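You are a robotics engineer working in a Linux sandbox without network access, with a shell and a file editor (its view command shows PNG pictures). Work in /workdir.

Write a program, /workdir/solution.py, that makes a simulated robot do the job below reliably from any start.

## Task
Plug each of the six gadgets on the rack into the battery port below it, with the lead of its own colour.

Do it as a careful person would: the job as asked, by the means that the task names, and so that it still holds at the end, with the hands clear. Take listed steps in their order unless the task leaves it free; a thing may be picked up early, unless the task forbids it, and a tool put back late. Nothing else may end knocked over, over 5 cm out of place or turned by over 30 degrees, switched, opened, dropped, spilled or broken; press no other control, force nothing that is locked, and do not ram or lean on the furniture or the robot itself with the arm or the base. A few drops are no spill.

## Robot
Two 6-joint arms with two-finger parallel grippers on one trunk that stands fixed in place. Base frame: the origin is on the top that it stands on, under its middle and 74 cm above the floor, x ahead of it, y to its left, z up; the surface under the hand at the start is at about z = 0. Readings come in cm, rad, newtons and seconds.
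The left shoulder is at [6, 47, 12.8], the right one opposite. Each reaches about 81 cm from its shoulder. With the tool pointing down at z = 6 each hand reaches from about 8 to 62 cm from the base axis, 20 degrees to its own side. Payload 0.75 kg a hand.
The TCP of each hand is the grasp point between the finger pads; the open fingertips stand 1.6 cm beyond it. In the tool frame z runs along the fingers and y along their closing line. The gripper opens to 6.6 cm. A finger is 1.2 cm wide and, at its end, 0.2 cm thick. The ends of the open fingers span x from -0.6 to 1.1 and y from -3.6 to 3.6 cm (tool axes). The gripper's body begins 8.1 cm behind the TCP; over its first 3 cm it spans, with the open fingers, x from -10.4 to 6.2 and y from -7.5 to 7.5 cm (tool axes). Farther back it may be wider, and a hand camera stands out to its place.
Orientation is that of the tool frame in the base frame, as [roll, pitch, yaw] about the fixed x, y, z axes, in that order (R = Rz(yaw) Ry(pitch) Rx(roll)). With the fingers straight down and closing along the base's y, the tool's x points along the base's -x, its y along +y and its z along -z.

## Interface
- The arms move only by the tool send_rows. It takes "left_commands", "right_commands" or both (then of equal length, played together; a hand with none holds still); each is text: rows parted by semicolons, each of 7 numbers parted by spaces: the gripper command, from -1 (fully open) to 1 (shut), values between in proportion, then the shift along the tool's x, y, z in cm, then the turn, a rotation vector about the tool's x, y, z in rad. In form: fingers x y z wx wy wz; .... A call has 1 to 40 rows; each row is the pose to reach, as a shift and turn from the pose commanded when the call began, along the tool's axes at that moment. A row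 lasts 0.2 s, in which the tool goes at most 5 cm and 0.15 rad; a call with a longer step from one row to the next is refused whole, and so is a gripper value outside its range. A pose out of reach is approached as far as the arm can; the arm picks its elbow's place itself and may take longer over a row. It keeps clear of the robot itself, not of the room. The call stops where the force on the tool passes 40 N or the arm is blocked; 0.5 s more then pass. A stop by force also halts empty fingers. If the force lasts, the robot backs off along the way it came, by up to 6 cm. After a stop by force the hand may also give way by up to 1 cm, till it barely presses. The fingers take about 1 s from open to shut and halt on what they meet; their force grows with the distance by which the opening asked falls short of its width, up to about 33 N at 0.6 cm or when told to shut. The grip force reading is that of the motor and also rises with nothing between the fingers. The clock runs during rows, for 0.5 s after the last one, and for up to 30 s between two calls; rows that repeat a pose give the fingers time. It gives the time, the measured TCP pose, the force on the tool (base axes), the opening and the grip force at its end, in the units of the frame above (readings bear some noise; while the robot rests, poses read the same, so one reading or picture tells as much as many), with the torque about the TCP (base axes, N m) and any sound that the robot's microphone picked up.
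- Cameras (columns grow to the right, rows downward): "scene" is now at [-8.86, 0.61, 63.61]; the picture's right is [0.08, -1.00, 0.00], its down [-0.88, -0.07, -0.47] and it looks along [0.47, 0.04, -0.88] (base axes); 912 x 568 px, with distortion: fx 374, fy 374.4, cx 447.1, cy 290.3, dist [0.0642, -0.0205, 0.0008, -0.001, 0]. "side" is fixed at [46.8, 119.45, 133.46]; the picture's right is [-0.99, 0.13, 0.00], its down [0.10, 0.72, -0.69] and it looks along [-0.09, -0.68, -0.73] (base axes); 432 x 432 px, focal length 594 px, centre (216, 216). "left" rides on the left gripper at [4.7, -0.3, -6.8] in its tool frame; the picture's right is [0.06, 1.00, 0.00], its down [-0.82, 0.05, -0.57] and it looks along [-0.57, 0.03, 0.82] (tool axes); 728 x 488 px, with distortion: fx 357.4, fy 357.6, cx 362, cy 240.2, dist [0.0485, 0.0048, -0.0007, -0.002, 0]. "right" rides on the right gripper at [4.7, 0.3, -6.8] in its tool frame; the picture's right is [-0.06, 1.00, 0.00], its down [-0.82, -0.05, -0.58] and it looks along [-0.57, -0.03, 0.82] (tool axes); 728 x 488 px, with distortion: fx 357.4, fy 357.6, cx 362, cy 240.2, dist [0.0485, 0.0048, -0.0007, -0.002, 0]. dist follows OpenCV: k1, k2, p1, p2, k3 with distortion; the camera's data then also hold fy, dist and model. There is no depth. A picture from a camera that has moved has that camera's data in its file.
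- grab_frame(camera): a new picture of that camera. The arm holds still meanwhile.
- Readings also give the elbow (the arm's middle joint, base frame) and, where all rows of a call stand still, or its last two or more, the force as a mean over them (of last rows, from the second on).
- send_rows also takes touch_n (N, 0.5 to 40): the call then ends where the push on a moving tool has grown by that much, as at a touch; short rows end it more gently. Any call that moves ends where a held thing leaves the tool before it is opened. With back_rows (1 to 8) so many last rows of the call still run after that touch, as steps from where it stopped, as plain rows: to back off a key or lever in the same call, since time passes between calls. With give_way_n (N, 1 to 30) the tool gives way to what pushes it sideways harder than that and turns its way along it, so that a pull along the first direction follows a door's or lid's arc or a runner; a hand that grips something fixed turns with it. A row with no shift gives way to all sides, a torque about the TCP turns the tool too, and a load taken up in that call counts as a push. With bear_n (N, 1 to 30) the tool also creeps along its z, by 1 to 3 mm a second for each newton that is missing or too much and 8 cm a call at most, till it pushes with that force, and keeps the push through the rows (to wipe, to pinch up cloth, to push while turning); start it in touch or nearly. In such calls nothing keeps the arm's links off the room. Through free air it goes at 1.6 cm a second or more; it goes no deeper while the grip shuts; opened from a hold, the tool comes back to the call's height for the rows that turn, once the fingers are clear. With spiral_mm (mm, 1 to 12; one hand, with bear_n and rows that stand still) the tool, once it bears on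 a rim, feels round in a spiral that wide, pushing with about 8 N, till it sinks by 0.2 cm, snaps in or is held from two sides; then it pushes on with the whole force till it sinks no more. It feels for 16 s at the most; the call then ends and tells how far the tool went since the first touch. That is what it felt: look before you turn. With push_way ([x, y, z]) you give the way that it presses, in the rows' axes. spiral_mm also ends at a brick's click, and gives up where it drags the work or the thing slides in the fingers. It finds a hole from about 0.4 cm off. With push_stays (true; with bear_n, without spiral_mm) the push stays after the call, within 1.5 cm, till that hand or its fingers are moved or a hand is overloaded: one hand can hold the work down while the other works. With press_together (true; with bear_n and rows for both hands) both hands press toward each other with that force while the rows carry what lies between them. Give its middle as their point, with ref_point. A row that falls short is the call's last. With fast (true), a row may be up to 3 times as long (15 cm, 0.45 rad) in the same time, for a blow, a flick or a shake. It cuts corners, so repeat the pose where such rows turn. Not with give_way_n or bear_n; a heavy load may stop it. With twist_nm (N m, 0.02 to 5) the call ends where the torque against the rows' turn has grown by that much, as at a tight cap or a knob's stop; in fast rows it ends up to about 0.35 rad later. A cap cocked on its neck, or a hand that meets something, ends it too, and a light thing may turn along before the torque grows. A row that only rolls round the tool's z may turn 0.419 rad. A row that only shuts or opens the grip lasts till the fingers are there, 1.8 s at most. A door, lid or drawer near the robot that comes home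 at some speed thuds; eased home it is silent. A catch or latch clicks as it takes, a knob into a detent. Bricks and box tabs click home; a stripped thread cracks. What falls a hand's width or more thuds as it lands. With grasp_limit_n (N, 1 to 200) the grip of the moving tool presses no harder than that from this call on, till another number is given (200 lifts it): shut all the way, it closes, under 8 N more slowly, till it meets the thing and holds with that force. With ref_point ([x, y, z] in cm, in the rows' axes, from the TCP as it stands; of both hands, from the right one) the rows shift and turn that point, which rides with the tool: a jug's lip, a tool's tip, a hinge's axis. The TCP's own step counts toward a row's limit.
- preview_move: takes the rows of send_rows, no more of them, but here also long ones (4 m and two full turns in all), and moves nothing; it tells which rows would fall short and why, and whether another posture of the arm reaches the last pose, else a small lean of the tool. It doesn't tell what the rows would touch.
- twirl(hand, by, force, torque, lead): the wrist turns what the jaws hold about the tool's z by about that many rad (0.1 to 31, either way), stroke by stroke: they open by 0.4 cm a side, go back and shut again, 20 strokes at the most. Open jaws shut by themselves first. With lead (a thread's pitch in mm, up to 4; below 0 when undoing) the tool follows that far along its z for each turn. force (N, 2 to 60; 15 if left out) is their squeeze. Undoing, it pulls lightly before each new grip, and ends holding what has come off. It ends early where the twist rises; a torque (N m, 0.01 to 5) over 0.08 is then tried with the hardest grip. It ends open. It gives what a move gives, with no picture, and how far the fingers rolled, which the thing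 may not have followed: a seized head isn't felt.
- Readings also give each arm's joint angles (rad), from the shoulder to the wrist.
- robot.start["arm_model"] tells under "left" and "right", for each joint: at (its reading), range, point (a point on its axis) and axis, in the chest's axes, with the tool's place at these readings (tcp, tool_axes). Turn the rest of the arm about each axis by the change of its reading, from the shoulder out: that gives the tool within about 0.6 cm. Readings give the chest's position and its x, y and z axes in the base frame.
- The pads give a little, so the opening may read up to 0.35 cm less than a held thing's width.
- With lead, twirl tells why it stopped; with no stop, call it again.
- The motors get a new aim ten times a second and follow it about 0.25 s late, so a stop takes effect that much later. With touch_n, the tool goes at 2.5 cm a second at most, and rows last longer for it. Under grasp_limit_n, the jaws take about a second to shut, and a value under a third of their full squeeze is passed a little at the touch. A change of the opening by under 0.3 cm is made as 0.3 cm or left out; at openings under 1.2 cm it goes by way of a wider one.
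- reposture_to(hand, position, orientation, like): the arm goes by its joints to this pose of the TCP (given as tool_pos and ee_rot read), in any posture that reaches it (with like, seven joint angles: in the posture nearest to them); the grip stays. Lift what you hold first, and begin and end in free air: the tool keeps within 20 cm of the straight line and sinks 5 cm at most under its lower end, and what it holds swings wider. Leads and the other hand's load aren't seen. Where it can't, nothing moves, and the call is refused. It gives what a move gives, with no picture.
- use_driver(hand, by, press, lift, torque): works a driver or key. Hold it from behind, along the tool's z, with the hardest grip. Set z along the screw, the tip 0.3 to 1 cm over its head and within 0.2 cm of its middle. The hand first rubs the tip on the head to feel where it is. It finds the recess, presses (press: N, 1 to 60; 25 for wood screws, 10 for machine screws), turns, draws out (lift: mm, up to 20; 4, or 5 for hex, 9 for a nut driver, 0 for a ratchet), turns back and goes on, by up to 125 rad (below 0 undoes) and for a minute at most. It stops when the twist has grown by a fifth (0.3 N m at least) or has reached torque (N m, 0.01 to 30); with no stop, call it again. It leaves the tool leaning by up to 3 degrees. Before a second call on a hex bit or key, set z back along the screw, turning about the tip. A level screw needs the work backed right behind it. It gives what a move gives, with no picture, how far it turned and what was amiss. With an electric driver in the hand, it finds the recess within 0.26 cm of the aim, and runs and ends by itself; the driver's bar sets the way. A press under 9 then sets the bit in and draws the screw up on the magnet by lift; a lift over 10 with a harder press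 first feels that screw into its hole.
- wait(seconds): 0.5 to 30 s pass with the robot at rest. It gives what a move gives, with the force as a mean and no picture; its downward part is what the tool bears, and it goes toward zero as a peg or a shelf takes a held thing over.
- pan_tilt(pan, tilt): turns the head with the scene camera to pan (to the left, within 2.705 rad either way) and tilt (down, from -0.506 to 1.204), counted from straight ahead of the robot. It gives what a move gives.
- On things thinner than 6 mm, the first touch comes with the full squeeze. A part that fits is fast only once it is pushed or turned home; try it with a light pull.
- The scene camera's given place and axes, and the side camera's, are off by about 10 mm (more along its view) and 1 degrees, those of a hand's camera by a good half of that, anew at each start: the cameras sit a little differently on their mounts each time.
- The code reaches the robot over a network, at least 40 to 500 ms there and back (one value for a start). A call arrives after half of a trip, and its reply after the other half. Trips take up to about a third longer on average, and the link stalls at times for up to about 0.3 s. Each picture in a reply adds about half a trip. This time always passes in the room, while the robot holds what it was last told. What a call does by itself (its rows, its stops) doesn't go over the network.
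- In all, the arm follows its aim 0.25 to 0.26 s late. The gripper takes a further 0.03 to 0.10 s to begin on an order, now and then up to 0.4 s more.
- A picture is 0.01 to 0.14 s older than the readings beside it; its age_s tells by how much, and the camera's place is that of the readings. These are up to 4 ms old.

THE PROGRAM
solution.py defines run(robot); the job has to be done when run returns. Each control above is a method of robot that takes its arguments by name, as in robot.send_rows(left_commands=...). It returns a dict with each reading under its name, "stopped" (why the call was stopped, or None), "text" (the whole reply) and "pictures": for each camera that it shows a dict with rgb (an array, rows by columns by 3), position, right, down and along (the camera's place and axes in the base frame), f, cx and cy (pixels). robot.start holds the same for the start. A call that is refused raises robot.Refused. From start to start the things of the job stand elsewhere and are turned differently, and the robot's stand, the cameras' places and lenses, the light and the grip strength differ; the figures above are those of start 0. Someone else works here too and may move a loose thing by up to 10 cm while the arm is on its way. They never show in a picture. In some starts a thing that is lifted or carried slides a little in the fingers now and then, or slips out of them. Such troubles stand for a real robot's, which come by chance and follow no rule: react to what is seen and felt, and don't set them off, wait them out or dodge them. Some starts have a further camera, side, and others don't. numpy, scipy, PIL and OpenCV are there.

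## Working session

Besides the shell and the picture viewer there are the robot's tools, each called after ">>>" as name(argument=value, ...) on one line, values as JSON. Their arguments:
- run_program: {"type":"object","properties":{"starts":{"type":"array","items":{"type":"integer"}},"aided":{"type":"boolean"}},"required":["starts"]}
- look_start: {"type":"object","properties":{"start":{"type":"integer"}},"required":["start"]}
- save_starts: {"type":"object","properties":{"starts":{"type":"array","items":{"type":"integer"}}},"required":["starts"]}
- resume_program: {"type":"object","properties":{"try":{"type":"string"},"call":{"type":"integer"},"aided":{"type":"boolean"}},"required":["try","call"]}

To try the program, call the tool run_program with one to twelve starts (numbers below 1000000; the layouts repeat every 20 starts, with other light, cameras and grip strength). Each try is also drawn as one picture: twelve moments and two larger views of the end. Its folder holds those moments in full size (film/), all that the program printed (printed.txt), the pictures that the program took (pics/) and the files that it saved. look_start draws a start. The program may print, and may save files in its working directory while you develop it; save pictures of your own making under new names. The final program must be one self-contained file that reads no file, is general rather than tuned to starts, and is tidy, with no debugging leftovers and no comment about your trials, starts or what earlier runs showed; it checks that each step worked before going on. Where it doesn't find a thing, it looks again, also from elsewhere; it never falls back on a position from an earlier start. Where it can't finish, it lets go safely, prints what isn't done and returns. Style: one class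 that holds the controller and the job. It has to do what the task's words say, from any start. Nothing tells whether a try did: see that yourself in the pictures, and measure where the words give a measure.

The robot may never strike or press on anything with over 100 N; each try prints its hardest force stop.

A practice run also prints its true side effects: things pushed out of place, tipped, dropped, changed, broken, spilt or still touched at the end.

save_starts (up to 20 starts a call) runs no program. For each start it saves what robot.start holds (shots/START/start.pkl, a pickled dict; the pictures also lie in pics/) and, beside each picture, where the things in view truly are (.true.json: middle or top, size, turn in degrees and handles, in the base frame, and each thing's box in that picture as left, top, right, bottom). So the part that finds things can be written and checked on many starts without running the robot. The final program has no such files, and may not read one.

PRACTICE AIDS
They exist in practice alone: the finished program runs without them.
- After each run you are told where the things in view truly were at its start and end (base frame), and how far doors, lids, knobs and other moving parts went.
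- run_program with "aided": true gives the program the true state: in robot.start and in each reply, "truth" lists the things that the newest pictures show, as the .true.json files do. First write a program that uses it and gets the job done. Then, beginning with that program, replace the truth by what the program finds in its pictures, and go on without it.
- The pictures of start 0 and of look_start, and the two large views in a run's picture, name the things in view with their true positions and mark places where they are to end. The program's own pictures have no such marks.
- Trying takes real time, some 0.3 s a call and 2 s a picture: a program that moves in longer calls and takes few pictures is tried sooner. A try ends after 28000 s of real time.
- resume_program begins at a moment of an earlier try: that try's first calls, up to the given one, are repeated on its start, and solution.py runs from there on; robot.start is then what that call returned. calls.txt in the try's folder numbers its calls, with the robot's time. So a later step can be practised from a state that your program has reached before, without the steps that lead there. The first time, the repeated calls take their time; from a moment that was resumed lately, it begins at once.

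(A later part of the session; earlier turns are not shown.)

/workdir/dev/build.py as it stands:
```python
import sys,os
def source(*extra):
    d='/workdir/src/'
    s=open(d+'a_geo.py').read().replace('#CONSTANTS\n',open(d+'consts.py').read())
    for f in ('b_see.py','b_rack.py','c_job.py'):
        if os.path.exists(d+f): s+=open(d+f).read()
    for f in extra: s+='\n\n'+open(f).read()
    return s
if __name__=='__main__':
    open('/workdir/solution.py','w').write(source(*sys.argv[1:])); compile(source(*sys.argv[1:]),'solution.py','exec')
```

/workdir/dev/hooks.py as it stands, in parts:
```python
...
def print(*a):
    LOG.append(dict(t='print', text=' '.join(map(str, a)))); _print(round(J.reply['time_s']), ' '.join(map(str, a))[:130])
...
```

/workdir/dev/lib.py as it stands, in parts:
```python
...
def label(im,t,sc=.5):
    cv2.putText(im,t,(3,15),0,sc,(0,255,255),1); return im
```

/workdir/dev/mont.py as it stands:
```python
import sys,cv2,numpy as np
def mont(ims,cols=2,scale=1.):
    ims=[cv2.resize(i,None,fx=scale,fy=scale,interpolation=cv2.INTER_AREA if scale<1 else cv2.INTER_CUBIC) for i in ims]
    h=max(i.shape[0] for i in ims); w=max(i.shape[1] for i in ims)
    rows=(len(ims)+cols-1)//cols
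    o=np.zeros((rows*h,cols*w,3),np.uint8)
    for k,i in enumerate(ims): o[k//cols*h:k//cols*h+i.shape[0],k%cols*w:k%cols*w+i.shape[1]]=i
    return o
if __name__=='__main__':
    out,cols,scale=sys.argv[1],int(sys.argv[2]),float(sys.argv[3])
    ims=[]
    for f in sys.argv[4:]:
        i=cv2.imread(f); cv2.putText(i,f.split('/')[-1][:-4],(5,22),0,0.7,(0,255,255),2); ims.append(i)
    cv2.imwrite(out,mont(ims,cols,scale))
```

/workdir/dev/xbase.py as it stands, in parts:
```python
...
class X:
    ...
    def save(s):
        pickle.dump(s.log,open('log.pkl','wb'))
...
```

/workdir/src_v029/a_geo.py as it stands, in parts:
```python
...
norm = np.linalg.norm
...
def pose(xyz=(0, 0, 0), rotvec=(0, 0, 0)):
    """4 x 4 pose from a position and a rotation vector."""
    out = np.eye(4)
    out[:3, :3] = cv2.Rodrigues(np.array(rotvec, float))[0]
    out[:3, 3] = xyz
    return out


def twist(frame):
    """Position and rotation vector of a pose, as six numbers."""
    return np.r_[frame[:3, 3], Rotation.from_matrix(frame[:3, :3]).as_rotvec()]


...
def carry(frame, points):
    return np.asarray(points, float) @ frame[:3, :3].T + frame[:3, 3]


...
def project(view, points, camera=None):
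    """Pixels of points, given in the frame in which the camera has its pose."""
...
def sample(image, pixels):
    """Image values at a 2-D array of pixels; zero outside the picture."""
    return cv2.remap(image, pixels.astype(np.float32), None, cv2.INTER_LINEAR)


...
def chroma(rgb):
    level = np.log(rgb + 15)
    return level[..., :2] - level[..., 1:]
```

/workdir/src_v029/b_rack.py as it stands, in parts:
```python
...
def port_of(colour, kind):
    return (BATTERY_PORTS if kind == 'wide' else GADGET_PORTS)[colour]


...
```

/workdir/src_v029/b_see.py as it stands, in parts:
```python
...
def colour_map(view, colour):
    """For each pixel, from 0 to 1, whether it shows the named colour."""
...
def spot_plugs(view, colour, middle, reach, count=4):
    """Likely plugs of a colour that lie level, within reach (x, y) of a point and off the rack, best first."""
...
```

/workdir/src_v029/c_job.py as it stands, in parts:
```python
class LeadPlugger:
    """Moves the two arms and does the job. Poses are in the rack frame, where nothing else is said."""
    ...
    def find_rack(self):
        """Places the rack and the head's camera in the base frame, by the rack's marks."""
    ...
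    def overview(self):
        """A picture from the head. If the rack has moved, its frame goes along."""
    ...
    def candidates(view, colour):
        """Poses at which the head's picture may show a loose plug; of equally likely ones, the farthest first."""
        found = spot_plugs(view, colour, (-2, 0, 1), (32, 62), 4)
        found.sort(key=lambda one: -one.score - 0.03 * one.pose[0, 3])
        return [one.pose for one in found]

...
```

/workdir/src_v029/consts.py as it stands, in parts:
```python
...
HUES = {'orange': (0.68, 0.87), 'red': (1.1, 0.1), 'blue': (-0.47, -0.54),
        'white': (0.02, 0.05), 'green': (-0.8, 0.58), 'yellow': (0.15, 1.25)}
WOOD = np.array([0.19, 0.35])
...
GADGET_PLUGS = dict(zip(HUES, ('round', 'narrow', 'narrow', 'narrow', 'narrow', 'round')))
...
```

View /workdir/pics/ends.png

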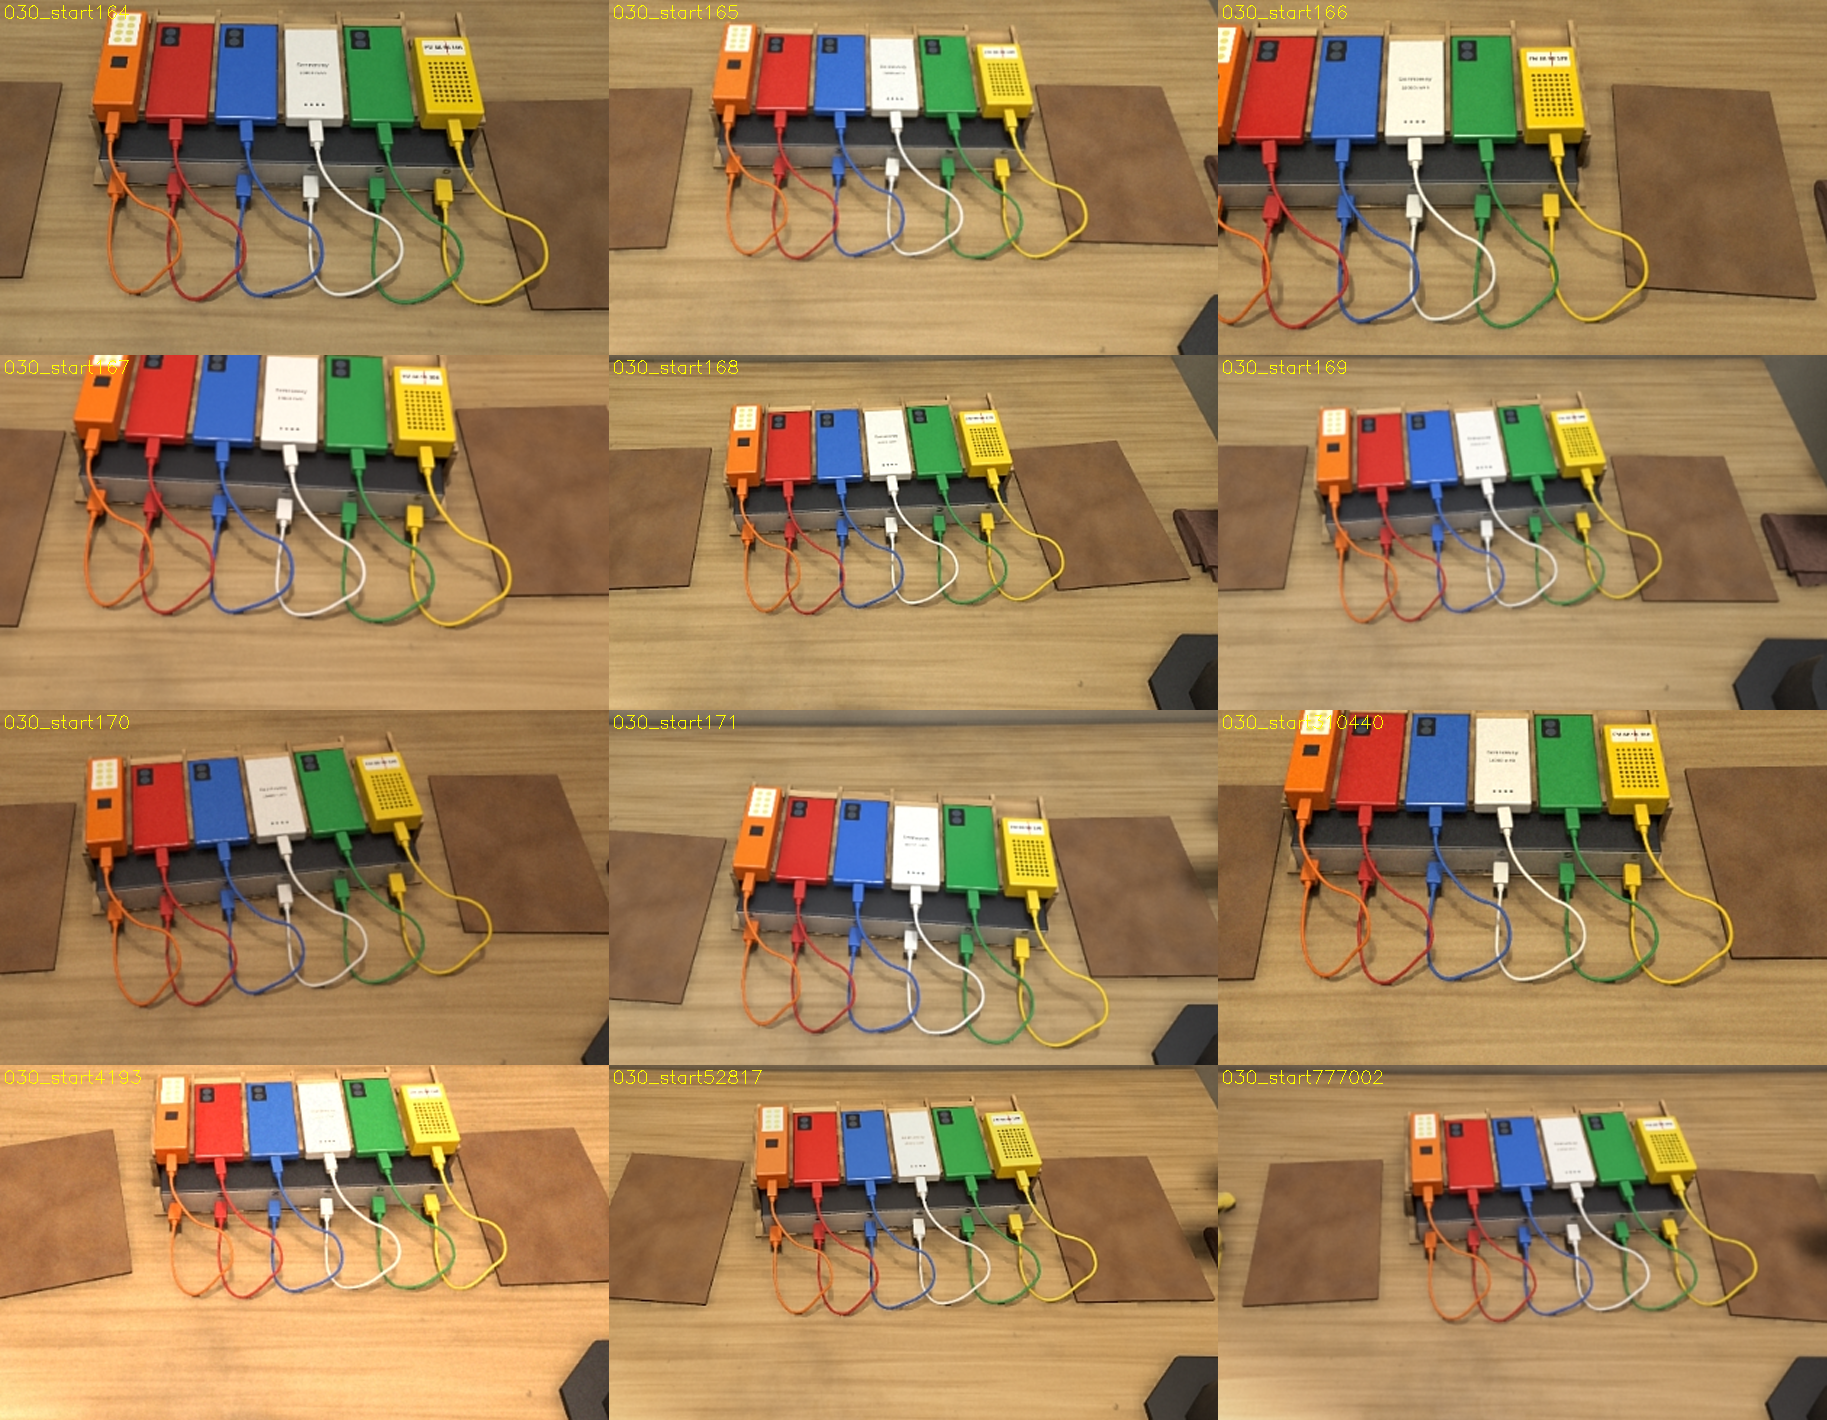

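```bash
cd /workdir && cat dev/lib.py; cat dev/ver5.py; ls shots | wc -l; ls shots | tr '\n' ' '; ls runs/030_start4193/pics | head -12; cat runs/030_start4193/pics/009_scene.json; sed -n 555,575p runs/030_start52817/calls.txt; for d in runs/*; do n=$(ls $d/pics 2>/dev/null | grep -c scene); echo -n "$(basename $d | sed s/_start/:/)=$n "; done
```

```text
import sys,pickle,time,json,glob; sys.path.insert(0,'/workdir/dev')
from build import source
from mont import mont
open('/tmp/sol_lib.py','w').write(source())
exec(compile(source(),'/tmp/sol_lib.py','exec'))
np.set_printoptions(precision=2,suppress=True,linewidth=200)
def crop(view,centre,half,pts=(),zoom=4,flip=True,gain=1):
    c=np.round(centre).astype(int)
    im=cv2.warpAffine(np.clip(view.rgb[:,:,::-1]*gain,0,255).astype(np.uint8),np.array([[zoom,0,(half-c[0])*zoom],[0,zoom,(half-c[1])*zoom]],float),(int(2*half*zoom),)*2,flags=cv2.INTER_CUBIC)
    for P,col in pts:
        for p in np.reshape(P,(-1,2)): cv2.circle(im,tuple(np.round((p-c+half)*zoom).astype(int)),1,col,-1)
    return im[::-1,::-1].copy() if flip else im
def label(im,t,sc=.5):
    cv2.putText(im,t,(3,15),0,sc,(0,255,255),1); return im
from rl import *
import collections
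A=collections.Counter()
for name,idx,last,v,lab in pickle.load(open('/tmp/ver2.pkl','rb')):
    if name in('016_61','020_80','022_80','020_95'): continue
    for (c,k),t in lab.items(): A[c=='white',bool(t),bool(shows_plugged(v,c,k))]+=1
print(A)
20
0 1 10 11 12 13 14 15 16 17 18 19 2 3 4 5 6 7 8 9 000_left.json
000_left.png
000_right.json
000_right.png
000_scene.json
000_scene.png
000_side.json
000_side.png
009_scene.json
009_scene.png
011_left.json
011_left.png
{"position": [-7.89, 0.0, 63.7], "right": [-0.0004, -1.0, 0.0], "down": [-0.8406, 0.0003, -0.5416], "along": [0.5416, -0.0002, -0.8406], "f": 377.0, "cx": 447.1, "cy": 290.3, "fy": 377.4, "dist": [0.0642, -0.0205, 0.0008, -0.001, 0], "model": "radial", "age_s": 0.107}555 1004.4 s grab_frame
556 1006.0 s send_rows
557 1006.2 s grab_frame
558 1008.8 s send_rows
559 1012.5 s send_rows
560 1012.6 s grab_frame
561 1015.9 s send_rows
562 1016.0 s grab_frame
563 1020.4 s send_rows
564 1020.6 s grab_frame
565 1022.6 s send_rows
566 1022.8 s grab_frame
567 1030.5 s send_rows
568 1032.2 s send_rows
569 1038.9 s send_rows
570 1039.7 s reposture_to
571 1040.6 s reposture_to
572 1040.8 s grab_frame
573 1045.3 s send_rows
574 1045.5 s grab_frame
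575 1047.5 s send_rows
002:0=0 003:0=0 004:0=0 004:11=0 004:3=0 004:8=0 005:0=0 005:3=0 006:0=0 006:3=0 007:0=0 007:1=0 007:2=0 007:3=0 008:2=0 009:0=0 009:11=0 009:18=0 009:2=0 010:11=0 011:11=0 012:2=0 013:21=0 013:26=0 013:31=0 013:35=0 013:37=0 013:39=0 014:2=0 014:21=0 014:26=0 014:31=0 014:37=0 014:39=0 015:2=0 015:26=0 015:37=0 015:44=0 015:45=0 015:47=0 015:49=0 015:50=0 015:52=0 015:53=0 015:54=0 015:56=0 016:54=0 016:60=0 016:61=0 016:62=0 016:64=0 016:66=0 016:71=0 016:72=0 016:73=0 016:75=0 016:77=0 016:78=0 017:61=0 018:61=0 019:77=0 020:80=0 020:81=0 020:82=0 020:83=0 020:85=0 020:86=0 020:87=0 020:88=0 020:89=0 020:90=0 020:91=0 020:95=0 021:100=0 021:101=0 021:102=0 021:103=0 021:104=0 021:105=0 021:106=0 021:107=0 021:108=0 021:109=0 021:110=0 021:111=0 022:78=0 022:80=0 022:81=0 022:82=0 022:83=0 022:85=0 022:87=0 022:88=0 022:89=0 022:90=0 022:91=0 022:95=0 023:112=0 023:113=0 023:114=0 023:115=0 023:116=0 023:117=0 023:118=0 023:119=0 023:122=0 023:124=0 023:126=0 023:131=0 024:124=0 025:116=0 026:115=0 027:113=0 027:114=0 027:115=0 027:116=0 027:119=0 027:122=0 027:124=0 027:131=0 028:114=74 028:122=74 028:131=82 029:152=62 029:153=66 029:154=64 029:155=64 029:156=62 029:157=64 029:158=62 029:159=62 029:160=72 029:161=62 029:162=64 029:163=68 030:164=64 030:165=66 030:166=64 030:167=62 030:168=64 030:169=62 030:170=64 030:171=62 030:310440=62 030:4193=122 030:52817=112 030:777002=66 
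```

```bash
cd /workdir && cat > dev/clean.py <<'EOF'
from lib import *
import os
def load(f):
    d=json.load(open(f[:-4]+'.json')); d['rgb']=cv2.imread(f)[:,:,::-1]; return d
class Stub:
    Refused=KeyError
    def __init__(s): s.q=[]
    def pan_tilt(s,**k): pass
    def wait(s,**k): return None
    def grab_frame(s,camera): return {'pictures':{camera:s.q[0]}}
def job(first):
    J=LeadPlugger.__new__(LeadPlugger); J.robot=Stub(); J.arms=[]; J.note=lambda r:None
    J.robot.q=[first]; J.find_rack(); return J
def over(J,pic):
    J.robot.q=[pic]; return J.overview()
def scenes(d): return sorted(glob.glob(d+'/pics/*_scene.png'),key=lambda f:int(os.path.basename(f).split('_')[0]))[1:]
EOF
cat > dev/fin1.py <<'EOF'
from clean import *
out=[]
for d in sorted(glob.glob('/workdir/runs/02[89]*')+glob.glob('/workdir/runs/030*')):
    fs=scenes(d); J=job(load(fs[0])); a=over(J,load(fs[1]))
    last={'030_start4193':d+'/pics/519_scene.png','030_start52817':d+'/pics/527_scene.png'}.get(os.path.basename(d),fs[-1])
    b=over(J,load(last)); out.append((os.path.basename(d),J.head.view,a,b))
pickle.dump(out,open('/workdir/keep/fin.pkl','wb'))
EOF
cd dev && time python3 fin1.py && cat > fin2.py <<'EOF'
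from clean import *
def sc(view,colour,kind):
    top = np.array([[(x, y, 0.6) for x in (-2.3, -1.9, -1.5)] for y in (-1.7, -0.25, 0, 0.25, 1.7)])
    pixels = project(view, port_of(colour, kind) + top)
    return sample(colour_map(view, colour), pixels[1:-1]).mean()
E=[(c,k) for c in HUES for k in ('wide',GADGET_PLUGS[c])]
for n,f,a,b in pickle.load(open('/workdir/keep/fin.pkl','rb')):
    print(n[9:].ljust(7),int(b.f[0]),b.wood,np.array([sc(b,*e) for e in E]),'neg max',round(max(sc(a,*e) for e in E if e[0]!='white'),2))
EOF
python3 fin2.py
```

```text
114     445 [0.14 0.32] [1. 1. 1. 1. 1. 1. 1. 1. 1. 1. 1. 1.] neg max 0.33
122     464 [0.15 0.32] [1. 1. 1. 1. 1. 1. 1. 1. 1. 1. 1. 1.] neg max 0.33
131     376 [0.19 0.35] [1. 1. 1. 1. 1. 1. 1. 1. 1. 1. 1. 1.] neg max 0.11
152     404 [0.21 0.35] [1.   0.98 1.   1.   1.   1.   1.   1.   1.   1.   1.   1.  ] neg max 0.35
153     342 [0.2  0.37] [1.   0.99 1.   1.   1.   1.   1.   1.   1.   1.   1.   1.  ] neg max 0.49
154     461 [0.15 0.32] [1. 1. 1. 1. 1. 1. 1. 1. 1. 1. 1. 1.] neg max 0.35
155     425 [0.17 0.3 ] [1. 1. 1. 1. 1. 1. 1. 1. 1. 1. 1. 1.] neg max 0.28
156     441 [0.21 0.38] [1. 1. 1. 1. 1. 1. 1. 1. 1. 1. 1. 1.] neg max 0.4
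157     357 [0.17 0.36] [1.   0.99 1.   1.   1.   1.   1.   1.   1.   1.   1.   1.  ] neg max 0.5
158     394 [0.19 0.38] [1. 1. 1. 1. 1. 1. 1. 1. 1. 1. 1. 1.] neg max 0.32
159     467 [0.19 0.35] [1. 1. 1. 1. 1. 1. 1. 1. 1. 1. 1. 1.] neg max 0.32
160     403 [0.16 0.3 ] [1. 1. 1. 1. 1. 1. 1. 1. 1. 1. 1. 1.] neg max 0.45
161     395 [0.16 0.27] [1. 1. 1. 1. 1. 1. 1. 1. 1. 1. 1. 1.] neg max 0.31
162     456 [0.21 0.4 ] [1. 1. 1. 1. 1. 1. 1. 1. 1. 1. 1. 1.] neg max 0.34
163     396 [0.15 0.31] [1. 1. 1. 1. 1. 1. 1. 1. 1. 1. 1. 1.] neg max 0.31
164     443 [0.16 0.33] [1. 1. 1. 1. 1. 1. 1. 1. 1. 1. 1. 1.] neg max 0.29
165     379 [0.17 0.34] [1. 1. 1. 1. 1. 1. 1. 1. 1. 1. 1. 1.] neg max 0.43
166     467 [0.17 0.37] [1. 1. 1. 1. 1. 1. 1. 1. 1. 1. 1. 1.] neg max 0.24
167     450 [0.21 0.34] [1. 1. 1. 1. 1. 1. 1. 1. 1. 1. 1. 1.] neg max 0.41
168     341 [0.17 0.36] [1.   0.99 1.   1.   1.   1.   1.   1.   1.   1.   1.   1.  ] neg max 0.35
169     347 [0.16 0.29] [1. 1. 1. 1. 1. 1. 1. 1. 1. 1. 1. 1.] neg max 0.42
170     397 [0.24 0.37] [1. 1. 1. 1. 1. 1. 1. 1. 1. 1. 1. 1.] neg max 0.22
171     369 [0.16 0.28] [1. 1. 1. 1. 1. 1. 1. 1. 1. 1. 1. 1.] neg max 0.12
310440  457 [0.2 0.4] [1. 1. 1. 1. 1. 1. 1. 1. 1. 1. 1. 1.] neg max 0.36
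4193    377 [0.27 0.4 ] [1.   0.26 1.   1.   1.   1.   1.   1.   1.   1.   0.34 0.06] neg max 0.61
52817   342 [0.21 0.39] [1.   0.52 1.   1.   1.   1.   1.   1.   1.   1.   0.97 0.7 ] neg max 0.38
777002  342 [0.2  0.33] [1.   0.91 1.   1.   1.   1.   1.   1.   1.   1.   1.   1.  ] neg max 0.48
real	0m21.801s
user	0m19.193s
sys	0m2.980s
```

>>> save_starts(starts=[4193,52817,1001,2002,3003,44004,55005,66006,77007,88008,99009,110010,220011,330012,440013,550014,660015,770016,880017,990018])

```text
shots/4193: start.pkl, pics/000_scene.true.json, pics/000_right.true.json, pics/000_left.true.json, pics/000_side.true.json
shots/52817: start.pkl, pics/000_scene.true.json, pics/000_right.true.json, pics/000_left.true.json, pics/000_side.true.json
shots/1001: start.pkl, pics/000_scene.true.json, pics/000_right.true.json, pics/000_left.true.json, pics/000_side.true.json
shots/2002: start.pkl, pics/000_scene.true.json, pics/000_right.true.json, pics/000_left.true.json, pics/000_side.true.json
shots/3003: start.pkl, pics/000_scene.true.json, pics/000_right.true.json, pics/000_left.true.json, pics/000_side.true.json
shots/44004: start.pkl, pics/000_scene.true.json, pics/000_right.true.json, pics/000_left.true.json, pics/000_side.true.json
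shots/55005: start.pkl, pics/000_scene.true.json, pics/000_right.true.json, pics/000_left.true.json, pics/000_side.true.json
shots/66006: start.pkl, pics/000_scene.true.json, pics/000_right.true.json, pics/000_left.true.json, pics/000_side.true.json
shots/77007: start.pkl, pics/000_scene.true.json, pics/000_right.true.json, pics/000_left.true.json, pics/000_side.true.json
shots/88008: start.pkl, pics/000_scene.true.json, pics/000_right.true.json, pics/000_left.true.json, pics/000_side.true.json
shots/99009: start.pkl, pics/000_scene.true.json, pics/000_right.true.json, pics/000_left.true.json, pics/000_side.true.json
shots/110010: start.pkl, pics/000_scene.true.json, pics/000_right.true.json, pics/000_left.true.json, pics/000_side.true.json
shots/220011: start.pkl, pics/000_scene.true.json, pics/000_right.true.json, pics/000_left.true.json, pics/000_side.true.json
shots/330012: start.pkl, pics/000_scene.true.json, pics/000_right.true.json, pics/000_left.true.json, pics/000_side.true.json
shots/440013: start.pkl, pics/000_scene.true.json, pics/000_right.true.json, pics/000_left.true.json, pics/000_side.true.json
shots/550014: start.pkl, pics/000_scene.true.json, pics/000_right.true.json, pics/000_left.true.json, pics/000_side.true.json
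shots/660015: start.pkl, pics/000_scene.true.json, pics/000_right.true.json, pics/000_left.true.json, pics/000_side.true.json
shots/770016: start.pkl, pics/000_scene.true.json, pics/000_right.true.json, pics/000_left.true.json, pics/000_side.true.json
shots/880017: start.pkl, pics/000_scene.true.json, pics/000_right.true.json, pics/000_left.true.json, pics/000_side.true.json
shots/990018: start.pkl, pics/000_scene.true.json, pics/000_right.true.json, pics/000_left.true.json, pics/000_side.true.json
```

>>> save_starts(starts=[200,201,202,203,204,205,206,207,208,209,210,211,212,213,214,215,216,217,218,219])

```text
shots/200: start.pkl, pics/000_scene.true.json, pics/000_right.true.json, pics/000_left.true.json, pics/000_side.true.json
shots/201: start.pkl, pics/000_scene.true.json, pics/000_right.true.json, pics/000_left.true.json, pics/000_side.true.json
shots/202: start.pkl, pics/000_scene.true.json, pics/000_right.true.json, pics/000_left.true.json, pics/000_side.true.json
shots/203: start.pkl, pics/000_scene.true.json, pics/000_right.true.json, pics/000_left.true.json, pics/000_side.true.json
shots/204: start.pkl, pics/000_scene.true.json, pics/000_right.true.json, pics/000_left.true.json, pics/000_side.true.json
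shots/205: start.pkl, pics/000_scene.true.json, pics/000_right.true.json, pics/000_left.true.json, pics/000_side.true.json
shots/206: start.pkl, pics/000_scene.true.json, pics/000_right.true.json, pics/000_left.true.json, pics/000_side.true.json
shots/207: start.pkl, pics/000_scene.true.json, pics/000_right.true.json, pics/000_left.true.json, pics/000_side.true.json
shots/208: start.pkl, pics/000_scene.true.json, pics/000_right.true.json, pics/000_left.true.json, pics/000_side.true.json
shots/209: start.pkl, pics/000_scene.true.json, pics/000_right.true.json, pics/000_left.true.json, pics/000_side.true.json
shots/210: start.pkl, pics/000_scene.true.json, pics/000_right.true.json, pics/000_left.true.json, pics/000_side.true.json
shots/211: start.pkl, pics/000_scene.true.json, pics/000_right.true.json, pics/000_left.true.json, pics/000_side.true.json
shots/212: start.pkl, pics/000_scene.true.json, pics/000_right.true.json, pics/000_left.true.json, pics/000_side.true.json
shots/213: start.pkl, pics/000_scene.true.json, pics/000_right.true.json, pics/000_left.true.json, pics/000_side.true.json
shots/214: start.pkl, pics/000_scene.true.json, pics/000_right.true.json, pics/000_left.true.json, pics/000_side.true.json
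shots/215: start.pkl, pics/000_scene.true.json, pics/000_right.true.json, pics/000_left.true.json, pics/000_side.true.json
shots/216: start.pkl, pics/000_scene.true.json, pics/000_right.true.json, pics/000_left.true.json, pics/000_side.true.json
shots/217: start.pkl, pics/000_scene.true.json, pics/000_right.true.json, pics/000_left.true.json, pics/000_side.true.json
shots/218: start.pkl, pics/000_scene.true.json, pics/000_right.true.json, pics/000_left.true.json, pics/000_side.true.json
shots/219: start.pkl, pics/000_scene.true.json, pics/000_right.true.json, pics/000_left.true.json, pics/000_side.true.json
```

>>> save_starts(starts=[5220,5221,5222,5223,5224,5225,5226,5227,5228,5229,5230,5231,5232,5233,5234,5235,5236,5237,5238,5239])

```text
shots/5220: start.pkl, pics/000_scene.true.json, pics/000_right.true.json, pics/000_left.true.json, pics/000_side.true.json
shots/5221: start.pkl, pics/000_scene.true.json, pics/000_right.true.json, pics/000_left.true.json, pics/000_side.true.json
shots/5222: start.pkl, pics/000_scene.true.json, pics/000_right.true.json, pics/000_left.true.json, pics/000_side.true.json
shots/5223: start.pkl, pics/000_scene.true.json, pics/000_right.true.json, pics/000_left.true.json, pics/000_side.true.json
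shots/5224: start.pkl, pics/000_scene.true.json, pics/000_right.true.json, pics/000_left.true.json, pics/000_side.true.json
shots/5225: start.pkl, pics/000_scene.true.json, pics/000_right.true.json, pics/000_left.true.json, pics/000_side.true.json
shots/5226: start.pkl, pics/000_scene.true.json, pics/000_right.true.json, pics/000_left.true.json, pics/000_side.true.json
shots/5227: start.pkl, pics/000_scene.true.json, pics/000_right.true.json, pics/000_left.true.json, pics/000_side.true.json
shots/5228: start.pkl, pics/000_scene.true.json, pics/000_right.true.json, pics/000_left.true.json, pics/000_side.true.json
shots/5229: start.pkl, pics/000_scene.true.json, pics/000_right.true.json, pics/000_left.true.json, pics/000_side.true.json
shots/5230: start.pkl, pics/000_scene.true.json, pics/000_right.true.json, pics/000_left.true.json, pics/000_side.true.json
shots/5231: start.pkl, pics/000_scene.true.json, pics/000_right.true.json, pics/000_left.true.json, pics/000_side.true.json
shots/5232: start.pkl, pics/000_scene.true.json, pics/000_right.true.json, pics/000_left.true.json, pics/000_side.true.json
shots/5233: start.pkl, pics/000_scene.true.json, pics/000_right.true.json, pics/000_left.true.json, pics/000_side.true.json
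shots/5234: start.pkl, pics/000_scene.true.json, pics/000_right.true.json, pics/000_left.true.json, pics/000_side.true.json
shots/5235: start.pkl, pics/000_scene.true.json, pics/000_right.true.json, pics/000_left.true.json, pics/000_side.true.json
shots/5236: start.pkl, pics/000_scene.true.json, pics/000_right.true.json, pics/000_left.true.json, pics/000_side.true.json
shots/5237: start.pkl, pics/000_scene.true.json, pics/000_right.true.json, pics/000_left.true.json, pics/000_side.true.json
shots/5238: start.pkl, pics/000_scene.true.json, pics/000_right.true.json, pics/000_left.true.json, pics/000_side.true.json
shots/5239: start.pkl, pics/000_scene.true.json, pics/000_right.true.json, pics/000_left.true.json, pics/000_side.true.json
```

>>> save_starts(starts=[240,241,242,243,244,245,246,247,248,249,250,251,252,253,254,255,256,257,258,259])

```text
shots/240: start.pkl, pics/000_scene.true.json, pics/000_right.true.json, pics/000_left.true.json, pics/000_side.true.json
shots/241: start.pkl, pics/000_scene.true.json, pics/000_right.true.json, pics/000_left.true.json, pics/000_side.true.json
shots/242: start.pkl, pics/000_scene.true.json, pics/000_right.true.json, pics/000_left.true.json, pics/000_side.true.json
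shots/243: start.pkl, pics/000_scene.true.json, pics/000_right.true.json, pics/000_left.true.json, pics/000_side.true.json
shots/244: start.pkl, pics/000_scene.true.json, pics/000_right.true.json, pics/000_left.true.json, pics/000_side.true.json
shots/245: start.pkl, pics/000_scene.true.json, pics/000_right.true.json, pics/000_left.true.json, pics/000_side.true.json
shots/246: start.pkl, pics/000_scene.true.json, pics/000_right.true.json, pics/000_left.true.json, pics/000_side.true.json
shots/247: start.pkl, pics/000_scene.true.json, pics/000_right.true.json, pics/000_left.true.json, pics/000_side.true.json
shots/248: start.pkl, pics/000_scene.true.json, pics/000_right.true.json, pics/000_left.true.json, pics/000_side.true.json
shots/249: start.pkl, pics/000_scene.true.json, pics/000_right.true.json, pics/000_left.true.json, pics/000_side.true.json
shots/250: start.pkl, pics/000_scene.true.json, pics/000_right.true.json, pics/000_left.true.json, pics/000_side.true.json
shots/251: start.pkl, pics/000_scene.true.json, pics/000_right.true.json, pics/000_left.true.json, pics/000_side.true.json
shots/252: start.pkl, pics/000_scene.true.json, pics/000_right.true.json, pics/000_left.true.json, pics/000_side.true.json
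shots/253: start.pkl, pics/000_scene.true.json, pics/000_right.true.json, pics/000_left.true.json, pics/000_side.true.json
shots/254: start.pkl, pics/000_scene.true.json, pics/000_right.true.json, pics/000_left.true.json, pics/000_side.true.json
shots/255: start.pkl, pics/000_scene.true.json, pics/000_right.true.json, pics/000_left.true.json, pics/000_side.true.json
shots/256: start.pkl, pics/000_scene.true.json, pics/000_right.true.json, pics/000_left.true.json, pics/000_side.true.json
shots/257: start.pkl, pics/000_scene.true.json, pics/000_right.true.json, pics/000_left.true.json, pics/000_side.true.json
shots/258: start.pkl, pics/000_scene.true.json, pics/000_right.true.json, pics/000_left.true.json, pics/000_side.true.json
shots/259: start.pkl, pics/000_scene.true.json, pics/000_right.true.json, pics/000_left.true.json, pics/000_side.true.json
```

>>> save_starts(starts=[260,261,262,263,264,265,266,267,268,269,270,271,272,273,274,275,276,277,278,279])

```text
shots/260: start.pkl, pics/000_scene.true.json, pics/000_right.true.json, pics/000_left.true.json, pics/000_side.true.json
shots/261: start.pkl, pics/000_scene.true.json, pics/000_right.true.json, pics/000_left.true.json, pics/000_side.true.json
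shots/262: start.pkl, pics/000_scene.true.json, pics/000_right.true.json, pics/000_left.true.json, pics/000_side.true.json
shots/263: start.pkl, pics/000_scene.true.json, pics/000_right.true.json, pics/000_left.true.json, pics/000_side.true.json
shots/264: start.pkl, pics/000_scene.true.json, pics/000_right.true.json, pics/000_left.true.json, pics/000_side.true.json
shots/265: start.pkl, pics/000_scene.true.json, pics/000_right.true.json, pics/000_left.true.json, pics/000_side.true.json
shots/266: start.pkl, pics/000_scene.true.json, pics/000_right.true.json, pics/000_left.true.json, pics/000_side.true.json
shots/267: start.pkl, pics/000_scene.true.json, pics/000_right.true.json, pics/000_left.true.json, pics/000_side.true.json
shots/268: start.pkl, pics/000_scene.true.json, pics/000_right.true.json, pics/000_left.true.json, pics/000_side.true.json
shots/269: start.pkl, pics/000_scene.true.json, pics/000_right.true.json, pics/000_left.true.json, pics/000_side.true.json
shots/270: start.pkl, pics/000_scene.true.json, pics/000_right.true.json, pics/000_left.true.json, pics/000_side.true.json
shots/271: start.pkl, pics/000_scene.true.json, pics/000_right.true.json, pics/000_left.true.json, pics/000_side.true.json
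shots/272: start.pkl, pics/000_scene.true.json, pics/000_right.true.json, pics/000_left.true.json, pics/000_side.true.json
shots/273: start.pkl, pics/000_scene.true.json, pics/000_right.true.json, pics/000_left.true.json, pics/000_side.true.json
shots/274: start.pkl, pics/000_scene.true.json, pics/000_right.true.json, pics/000_left.true.json, pics/000_side.true.json
shots/275: start.pkl, pics/000_scene.true.json, pics/000_right.true.json, pics/000_left.true.json, pics/000_side.true.json
shots/276: start.pkl, pics/000_scene.true.json, pics/000_right.true.json, pics/000_left.true.json, pics/000_side.true.json
shots/277: start.pkl, pics/000_scene.true.json, pics/000_right.true.json, pics/000_left.true.json, pics/000_side.true.json
shots/278: start.pkl, pics/000_scene.true.json, pics/000_right.true.json, pics/000_left.true.json, pics/000_side.true.json
shots/279: start.pkl, pics/000_scene.true.json, pics/000_right.true.json, pics/000_left.true.json, pics/000_side.true.json
```

>>> save_starts(starts=[280,281,282,283,284,285,286,287,288,289,290,291,292,293,294,295,296,297,298,299])

```text
shots/280: start.pkl, pics/000_scene.true.json, pics/000_right.true.json, pics/000_left.true.json, pics/000_side.true.json
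shots/281: start.pkl, pics/000_scene.true.json, pics/000_right.true.json, pics/000_left.true.json, pics/000_side.true.json
shots/282: start.pkl, pics/000_scene.true.json, pics/000_right.true.json, pics/000_left.true.json, pics/000_side.true.json
shots/283: start.pkl, pics/000_scene.true.json, pics/000_right.true.json, pics/000_left.true.json, pics/000_side.true.json
shots/284: start.pkl, pics/000_scene.true.json, pics/000_right.true.json, pics/000_left.true.json, pics/000_side.true.json
shots/285: start.pkl, pics/000_scene.true.json, pics/000_right.true.json, pics/000_left.true.json, pics/000_side.true.json
shots/286: start.pkl, pics/000_scene.true.json, pics/000_right.true.json, pics/000_left.true.json, pics/000_side.true.json
shots/287: start.pkl, pics/000_scene.true.json, pics/000_right.true.json, pics/000_left.true.json, pics/000_side.true.json
shots/288: start.pkl, pics/000_scene.true.json, pics/000_right.true.json, pics/000_left.true.json, pics/000_side.true.json
shots/289: start.pkl, pics/000_scene.true.json, pics/000_right.true.json, pics/000_left.true.json, pics/000_side.true.json
shots/290: start.pkl, pics/000_scene.true.json, pics/000_right.true.json, pics/000_left.true.json, pics/000_side.true.json
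shots/291: start.pkl, pics/000_scene.true.json, pics/000_right.true.json, pics/000_left.true.json, pics/000_side.true.json
shots/292: start.pkl, pics/000_scene.true.json, pics/000_right.true.json, pics/000_left.true.json, pics/000_side.true.json
shots/293: start.pkl, pics/000_scene.true.json, pics/000_right.true.json, pics/000_left.true.json, pics/000_side.true.json
shots/294: start.pkl, pics/000_scene.true.json, pics/000_right.true.json, pics/000_left.true.json, pics/000_side.true.json
shots/295: start.pkl, pics/000_scene.true.json, pics/000_right.true.json, pics/000_left.true.json, pics/000_side.true.json
shots/296: start.pkl, pics/000_scene.true.json, pics/000_right.true.json, pics/000_left.true.json, pics/000_side.true.json
shots/297: start.pkl, pics/000_scene.true.json, pics/000_right.true.json, pics/000_left.true.json, pics/000_side.true.json
shots/298: start.pkl, pics/000_scene.true.json, pics/000_right.true.json, pics/000_left.true.json, pics/000_side.true.json
shots/299: start.pkl, pics/000_scene.true.json, pics/000_right.true.json, pics/000_left.true.json, pics/000_side.true.json
```

>>> save_starts(starts=[300,301,302,303,304,305,306,307,308,309,310,311,312,313,314,315,316,317,318,319])

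```text
shots/300: start.pkl, pics/000_scene.true.json, pics/000_right.true.json, pics/000_left.true.json, pics/000_side.true.json
shots/301: start.pkl, pics/000_scene.true.json, pics/000_right.true.json, pics/000_left.true.json, pics/000_side.true.json
shots/302: start.pkl, pics/000_scene.true.json, pics/000_right.true.json, pics/000_left.true.json, pics/000_side.true.json
shots/303: start.pkl, pics/000_scene.true.json, pics/000_right.true.json, pics/000_left.true.json, pics/000_side.true.json
shots/304: start.pkl, pics/000_scene.true.json, pics/000_right.true.json, pics/000_left.true.json, pics/000_side.true.json
shots/305: start.pkl, pics/000_scene.true.json, pics/000_right.true.json, pics/000_left.true.json, pics/000_side.true.json
shots/306: start.pkl, pics/000_scene.true.json, pics/000_right.true.json, pics/000_left.true.json, pics/000_side.true.json
shots/307: start.pkl, pics/000_scene.true.json, pics/000_right.true.json, pics/000_left.true.json, pics/000_side.true.json
shots/308: start.pkl, pics/000_scene.true.json, pics/000_right.true.json, pics/000_left.true.json, pics/000_side.true.json
shots/309: start.pkl, pics/000_scene.true.json, pics/000_right.true.json, pics/000_left.true.json, pics/000_side.true.json
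shots/310: start.pkl, pics/000_scene.true.json, pics/000_right.true.json, pics/000_left.true.json, pics/000_side.true.json
shots/311: start.pkl, pics/000_scene.true.json, pics/000_right.true.json, pics/000_left.true.json, pics/000_side.true.json
shots/312: start.pkl, pics/000_scene.true.json, pics/000_right.true.json, pics/000_left.true.json, pics/000_side.true.json
shots/313: start.pkl, pics/000_scene.true.json, pics/000_right.true.json, pics/000_left.true.json, pics/000_side.true.json
shots/314: start.pkl, pics/000_scene.true.json, pics/000_right.true.json, pics/000_left.true.json, pics/000_side.true.json
shots/315: start.pkl, pics/000_scene.true.json, pics/000_right.true.json, pics/000_left.true.json, pics/000_side.true.json
shots/316: start.pkl, pics/000_scene.true.json, pics/000_right.true.json, pics/000_left.true.json, pics/000_side.true.json
shots/317: start.pkl, pics/000_scene.true.json, pics/000_right.true.json, pics/000_left.true.json, pics/000_side.true.json
shots/318: start.pkl, pics/000_scene.true.json, pics/000_right.true.json, pics/000_left.true.json, pics/000_side.true.json
shots/319: start.pkl, pics/000_scene.true.json, pics/000_right.true.json, pics/000_left.true.json, pics/000_side.true.json
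```

```bash
cd /workdir/dev && cat > expo.py <<'EOF'
from clean import *
R=[]
for d in glob.glob('/workdir/shots/*'):
    s=pickle.load(open(d+'/start.pkl','rb')); row=[int(os.path.basename(d))]
    for c in ('scene','left','right'):
        rgb=cv2.blur(s['pictures'][c]['rgb'].astype(np.float32),(5,5))
        if c=='scene': rgb=rgb[150:480,250:650]
        h=chroma(rgb); m=(norm(h-WOOD,axis=-1)<.25)&(rgb[...,1]>50)
        row+=[np.percentile(rgb[m][:,1],70),*np.median(h[m],0)]
    row.append(s['pictures']['scene']['f']); R.append(row)
R=np.array(R); np.save('/workdir/keep/expo.npy',R)
names='sG sRG sGB lG lRG lGB rG rRG rGB f'.split()
for i,n in enumerate(names,1):
    o=np.argsort(R[:,i]); print(n,np.percentile(R[:,i],(0,5,25,50,75,95,100)),'low',R[o[:4],0].astype(int),'high',R[o[::-1][:8],0].astype(int))
for s in (4193,52817): print(R[R[:,0]==s])
o=np.argsort(R[:,1]); ims=[]
for k in list(o[::-1][:6])+list(o[:2]):
    s=pickle.load(open(f'/workdir/shots/{int(R[k,0])}/start.pkl','rb'))
    ims.append(label(cv2.resize(s['pictures']['scene']['rgb'][80:400,180:700,::-1].copy(),(455,280)),f'{int(R[k,0])} scene'))
for c,i in (('left',4),('right',7)):
    o=np.argsort(R[:,i])
    for k in list(o[::-1][:3])+list(o[:1]):
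        s=pickle.load(open(f'/workdir/shots/{int(R[k,0])}/start.pkl','rb'))
        ims.append(label(cv2.resize(s['pictures'][c]['rgb'][::-1,::-1,::-1].copy(),(455,280)),f'{int(R[k,0])} {c}'))
cv2.imwrite('/workdir/pics/h.png',mont(ims,4,1))
EOF
python3 expo.py
```

```text
sG [123.   136.81 149.23 158.16 170.14 190.28 212.8 ] low [   314    260 110010    264] high [ 315   11 5235 4193  254    5 5230  243]
sRG [0.01 0.13 0.16 0.18 0.2  0.23 0.27] low [5239   17  296  243] high [   0 5220  291    8  248 5236 4193 3003]
sGB [0.23 0.27 0.31 0.33 0.36 0.38 0.42] low [  17 5239  203   16] high [     0    213    252   5220 770016   5234    269   4193]
lG [114.32 122.64 136.44 146.12 155.3  185.34 235.28] low [5239    1  204  270] high [88008   296   302   278 52817    11   282  4193]
lRG [-0.02  0.12  0.16  0.18  0.19  0.22  0.27] low [295 296  18 279] high [ 218 5226  252  273  272    9  277    8]
lGB [0.25 0.27 0.29 0.32 0.34 0.38 0.4 ] low [203 206 282  17] high [  253   258   277   252    11   218   287 52817]
rG [ 64.72 119.21 132.66 142.1  154.77 176.74 191.84] low [5239  202  253    1] high [  3003   5230    281    315 220011    254    318   4193]
rRG [0.08 0.11 0.15 0.17 0.2  0.23 0.35] low [268 204 259 319] high [5228  253  248    8  280   12  252 5237]
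rGB [0.19 0.24 0.27 0.31 0.33 0.37 0.4 ] low [ 204 5224  244  266] high [5228  269  313  293  253  248    0  252]
f [341.5  344.37 365.9  397.3  428.98 463.56 474.9 ] low [  280 52817     1   262] high [ 274  299  301  268 5234   17   19  291]
[[4193.    203.24    0.23    0.38  186.57    0.17    0.32  178.6     0.18    0.32  377.  ]]
[[52817.     170.76     0.21     0.38   197.8      0.21     0.38   155.96     0.21     0.35   342.  ]]
```

View /workdir/pics/h.png

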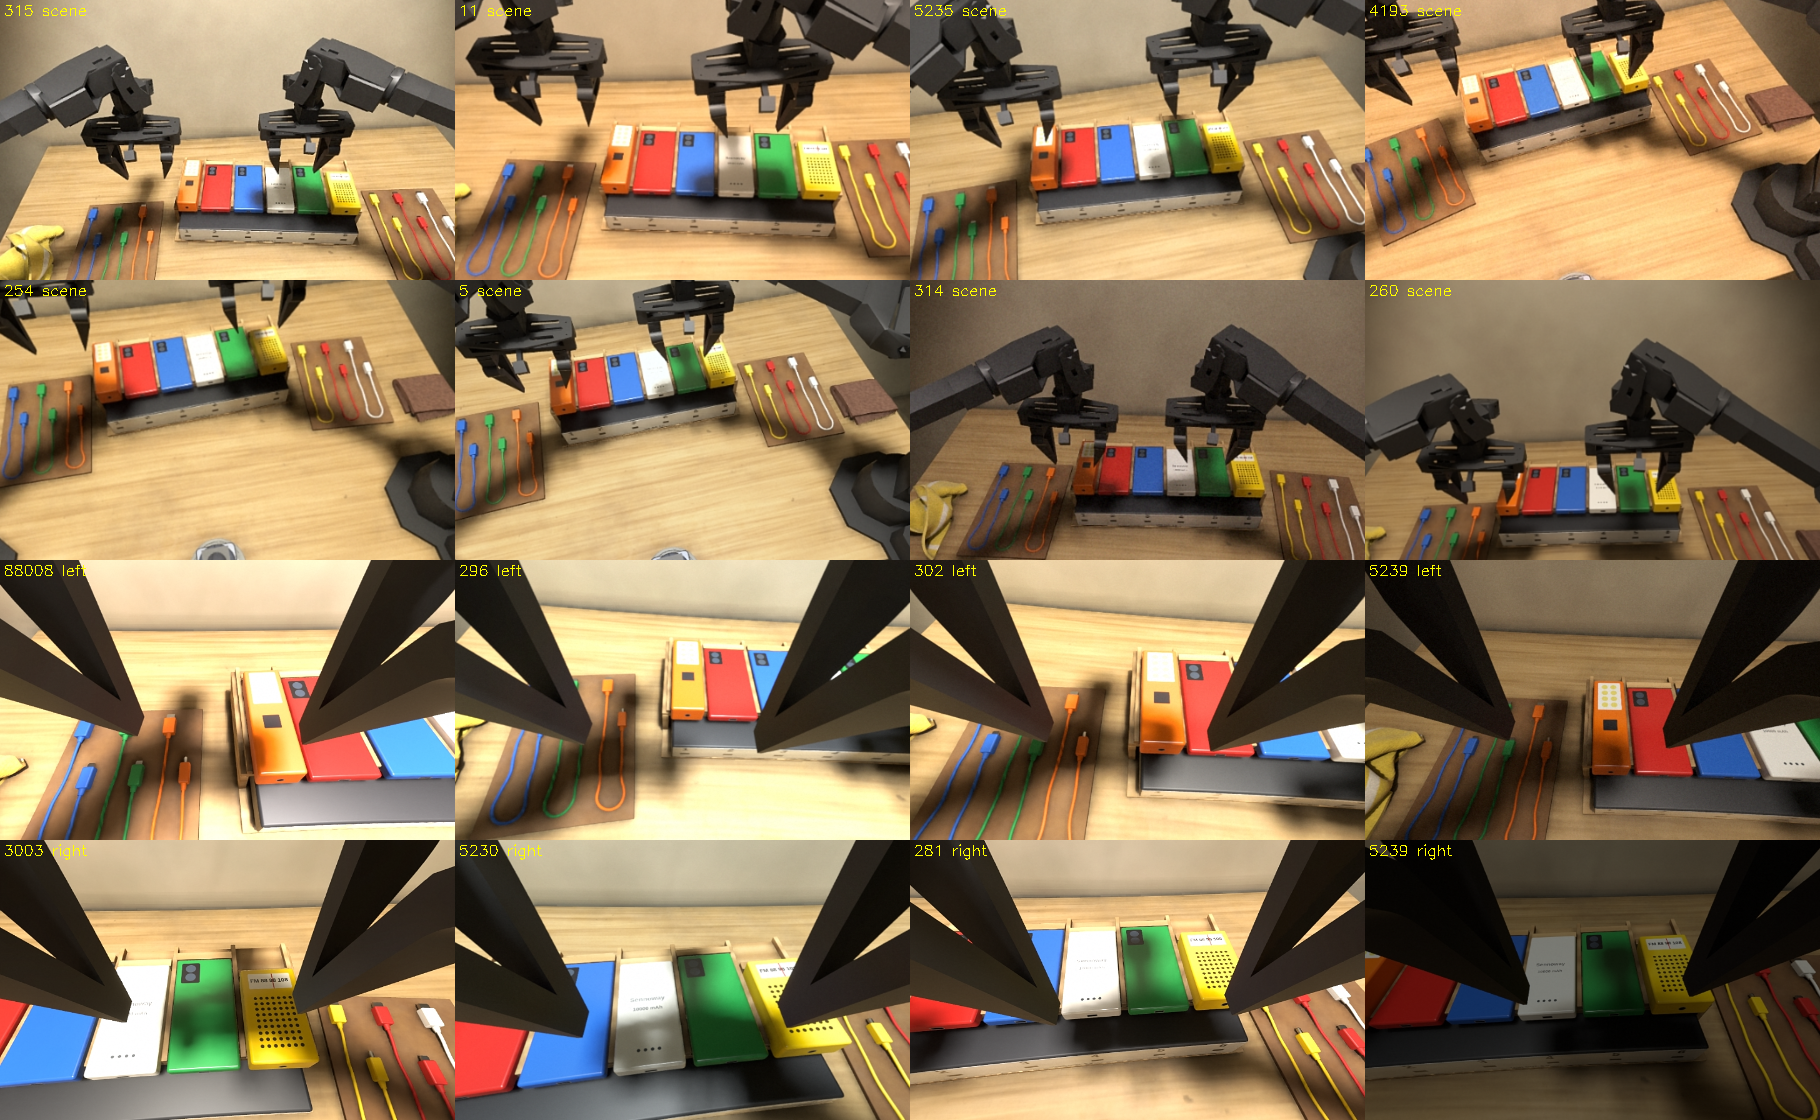

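```bash
cd /workdir/dev && cat > fs1.py <<'EOF'
from clean import *
d='/workdir/keep/030_start52817'; fs=scenes(d); J=job(load(fs[0])); v=over(J,load(d+'/pics/603_scene.png'))
print('rack',twist(J.rack))
for c in ('orange','yellow'):
    print(c,[(carry(J.rack,f.pose[:3,3]).round(0).tolist(),round(float(f.score),2)) for f in spot_plugs(v,c,(-2,0,1),(32,62),4)])
for n in ('601','605','607','615','617','619','621'): print(n,load(f'{d}/pics/{n}_left.png')['position'])
im=v.rgb[:,:,::-1].astype(np.uint8).copy()
for i,p in enumerate(J.candidates(v,'orange')):
    q=project(v,p[:3,3]).astype(int); cv2.circle(im,tuple(q),9,(255,0,255),1); cv2.putText(im,str(i),tuple(q+9),0,.5,(255,0,255),1)
ims=[im]+[cv2.resize(cv2.imread(f'{d}/pics/{n}_left.png')[::-1,::-1],(912,568)) for n in ('605','607','619')]
cv2.imwrite('/workdir/pics/h.png',mont(ims,2,.85))
EOF
python3 fs1.py
```

```text
rack [35.78 -7.32  0.    0.    0.    0.06]
orange [([31.0, 11.0, 1.0], 0.47), ([55.0, 17.0, 1.0], 0.44), ([46.0, 16.0, 1.0], 0.36)]
yellow [([39.0, 52.0, 1.0], 1.01), ([40.0, 44.0, 1.0], 0.99), ([27.0, 44.0, 1.0], 0.93), ([40.0, 48.0, 1.0], 0.91)]
601 [28.77, 9.73, 20.05]
605 [49.16, 19.74, 19.43]
607 [39.76, 19.11, 19.49]
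615 [50.57, 20.02, 19.51]
617 [40.23, 19.06, 19.8]
619 [25.63, 9.45, 19.71]
621 [20.2, 9.2, 19.69]
```

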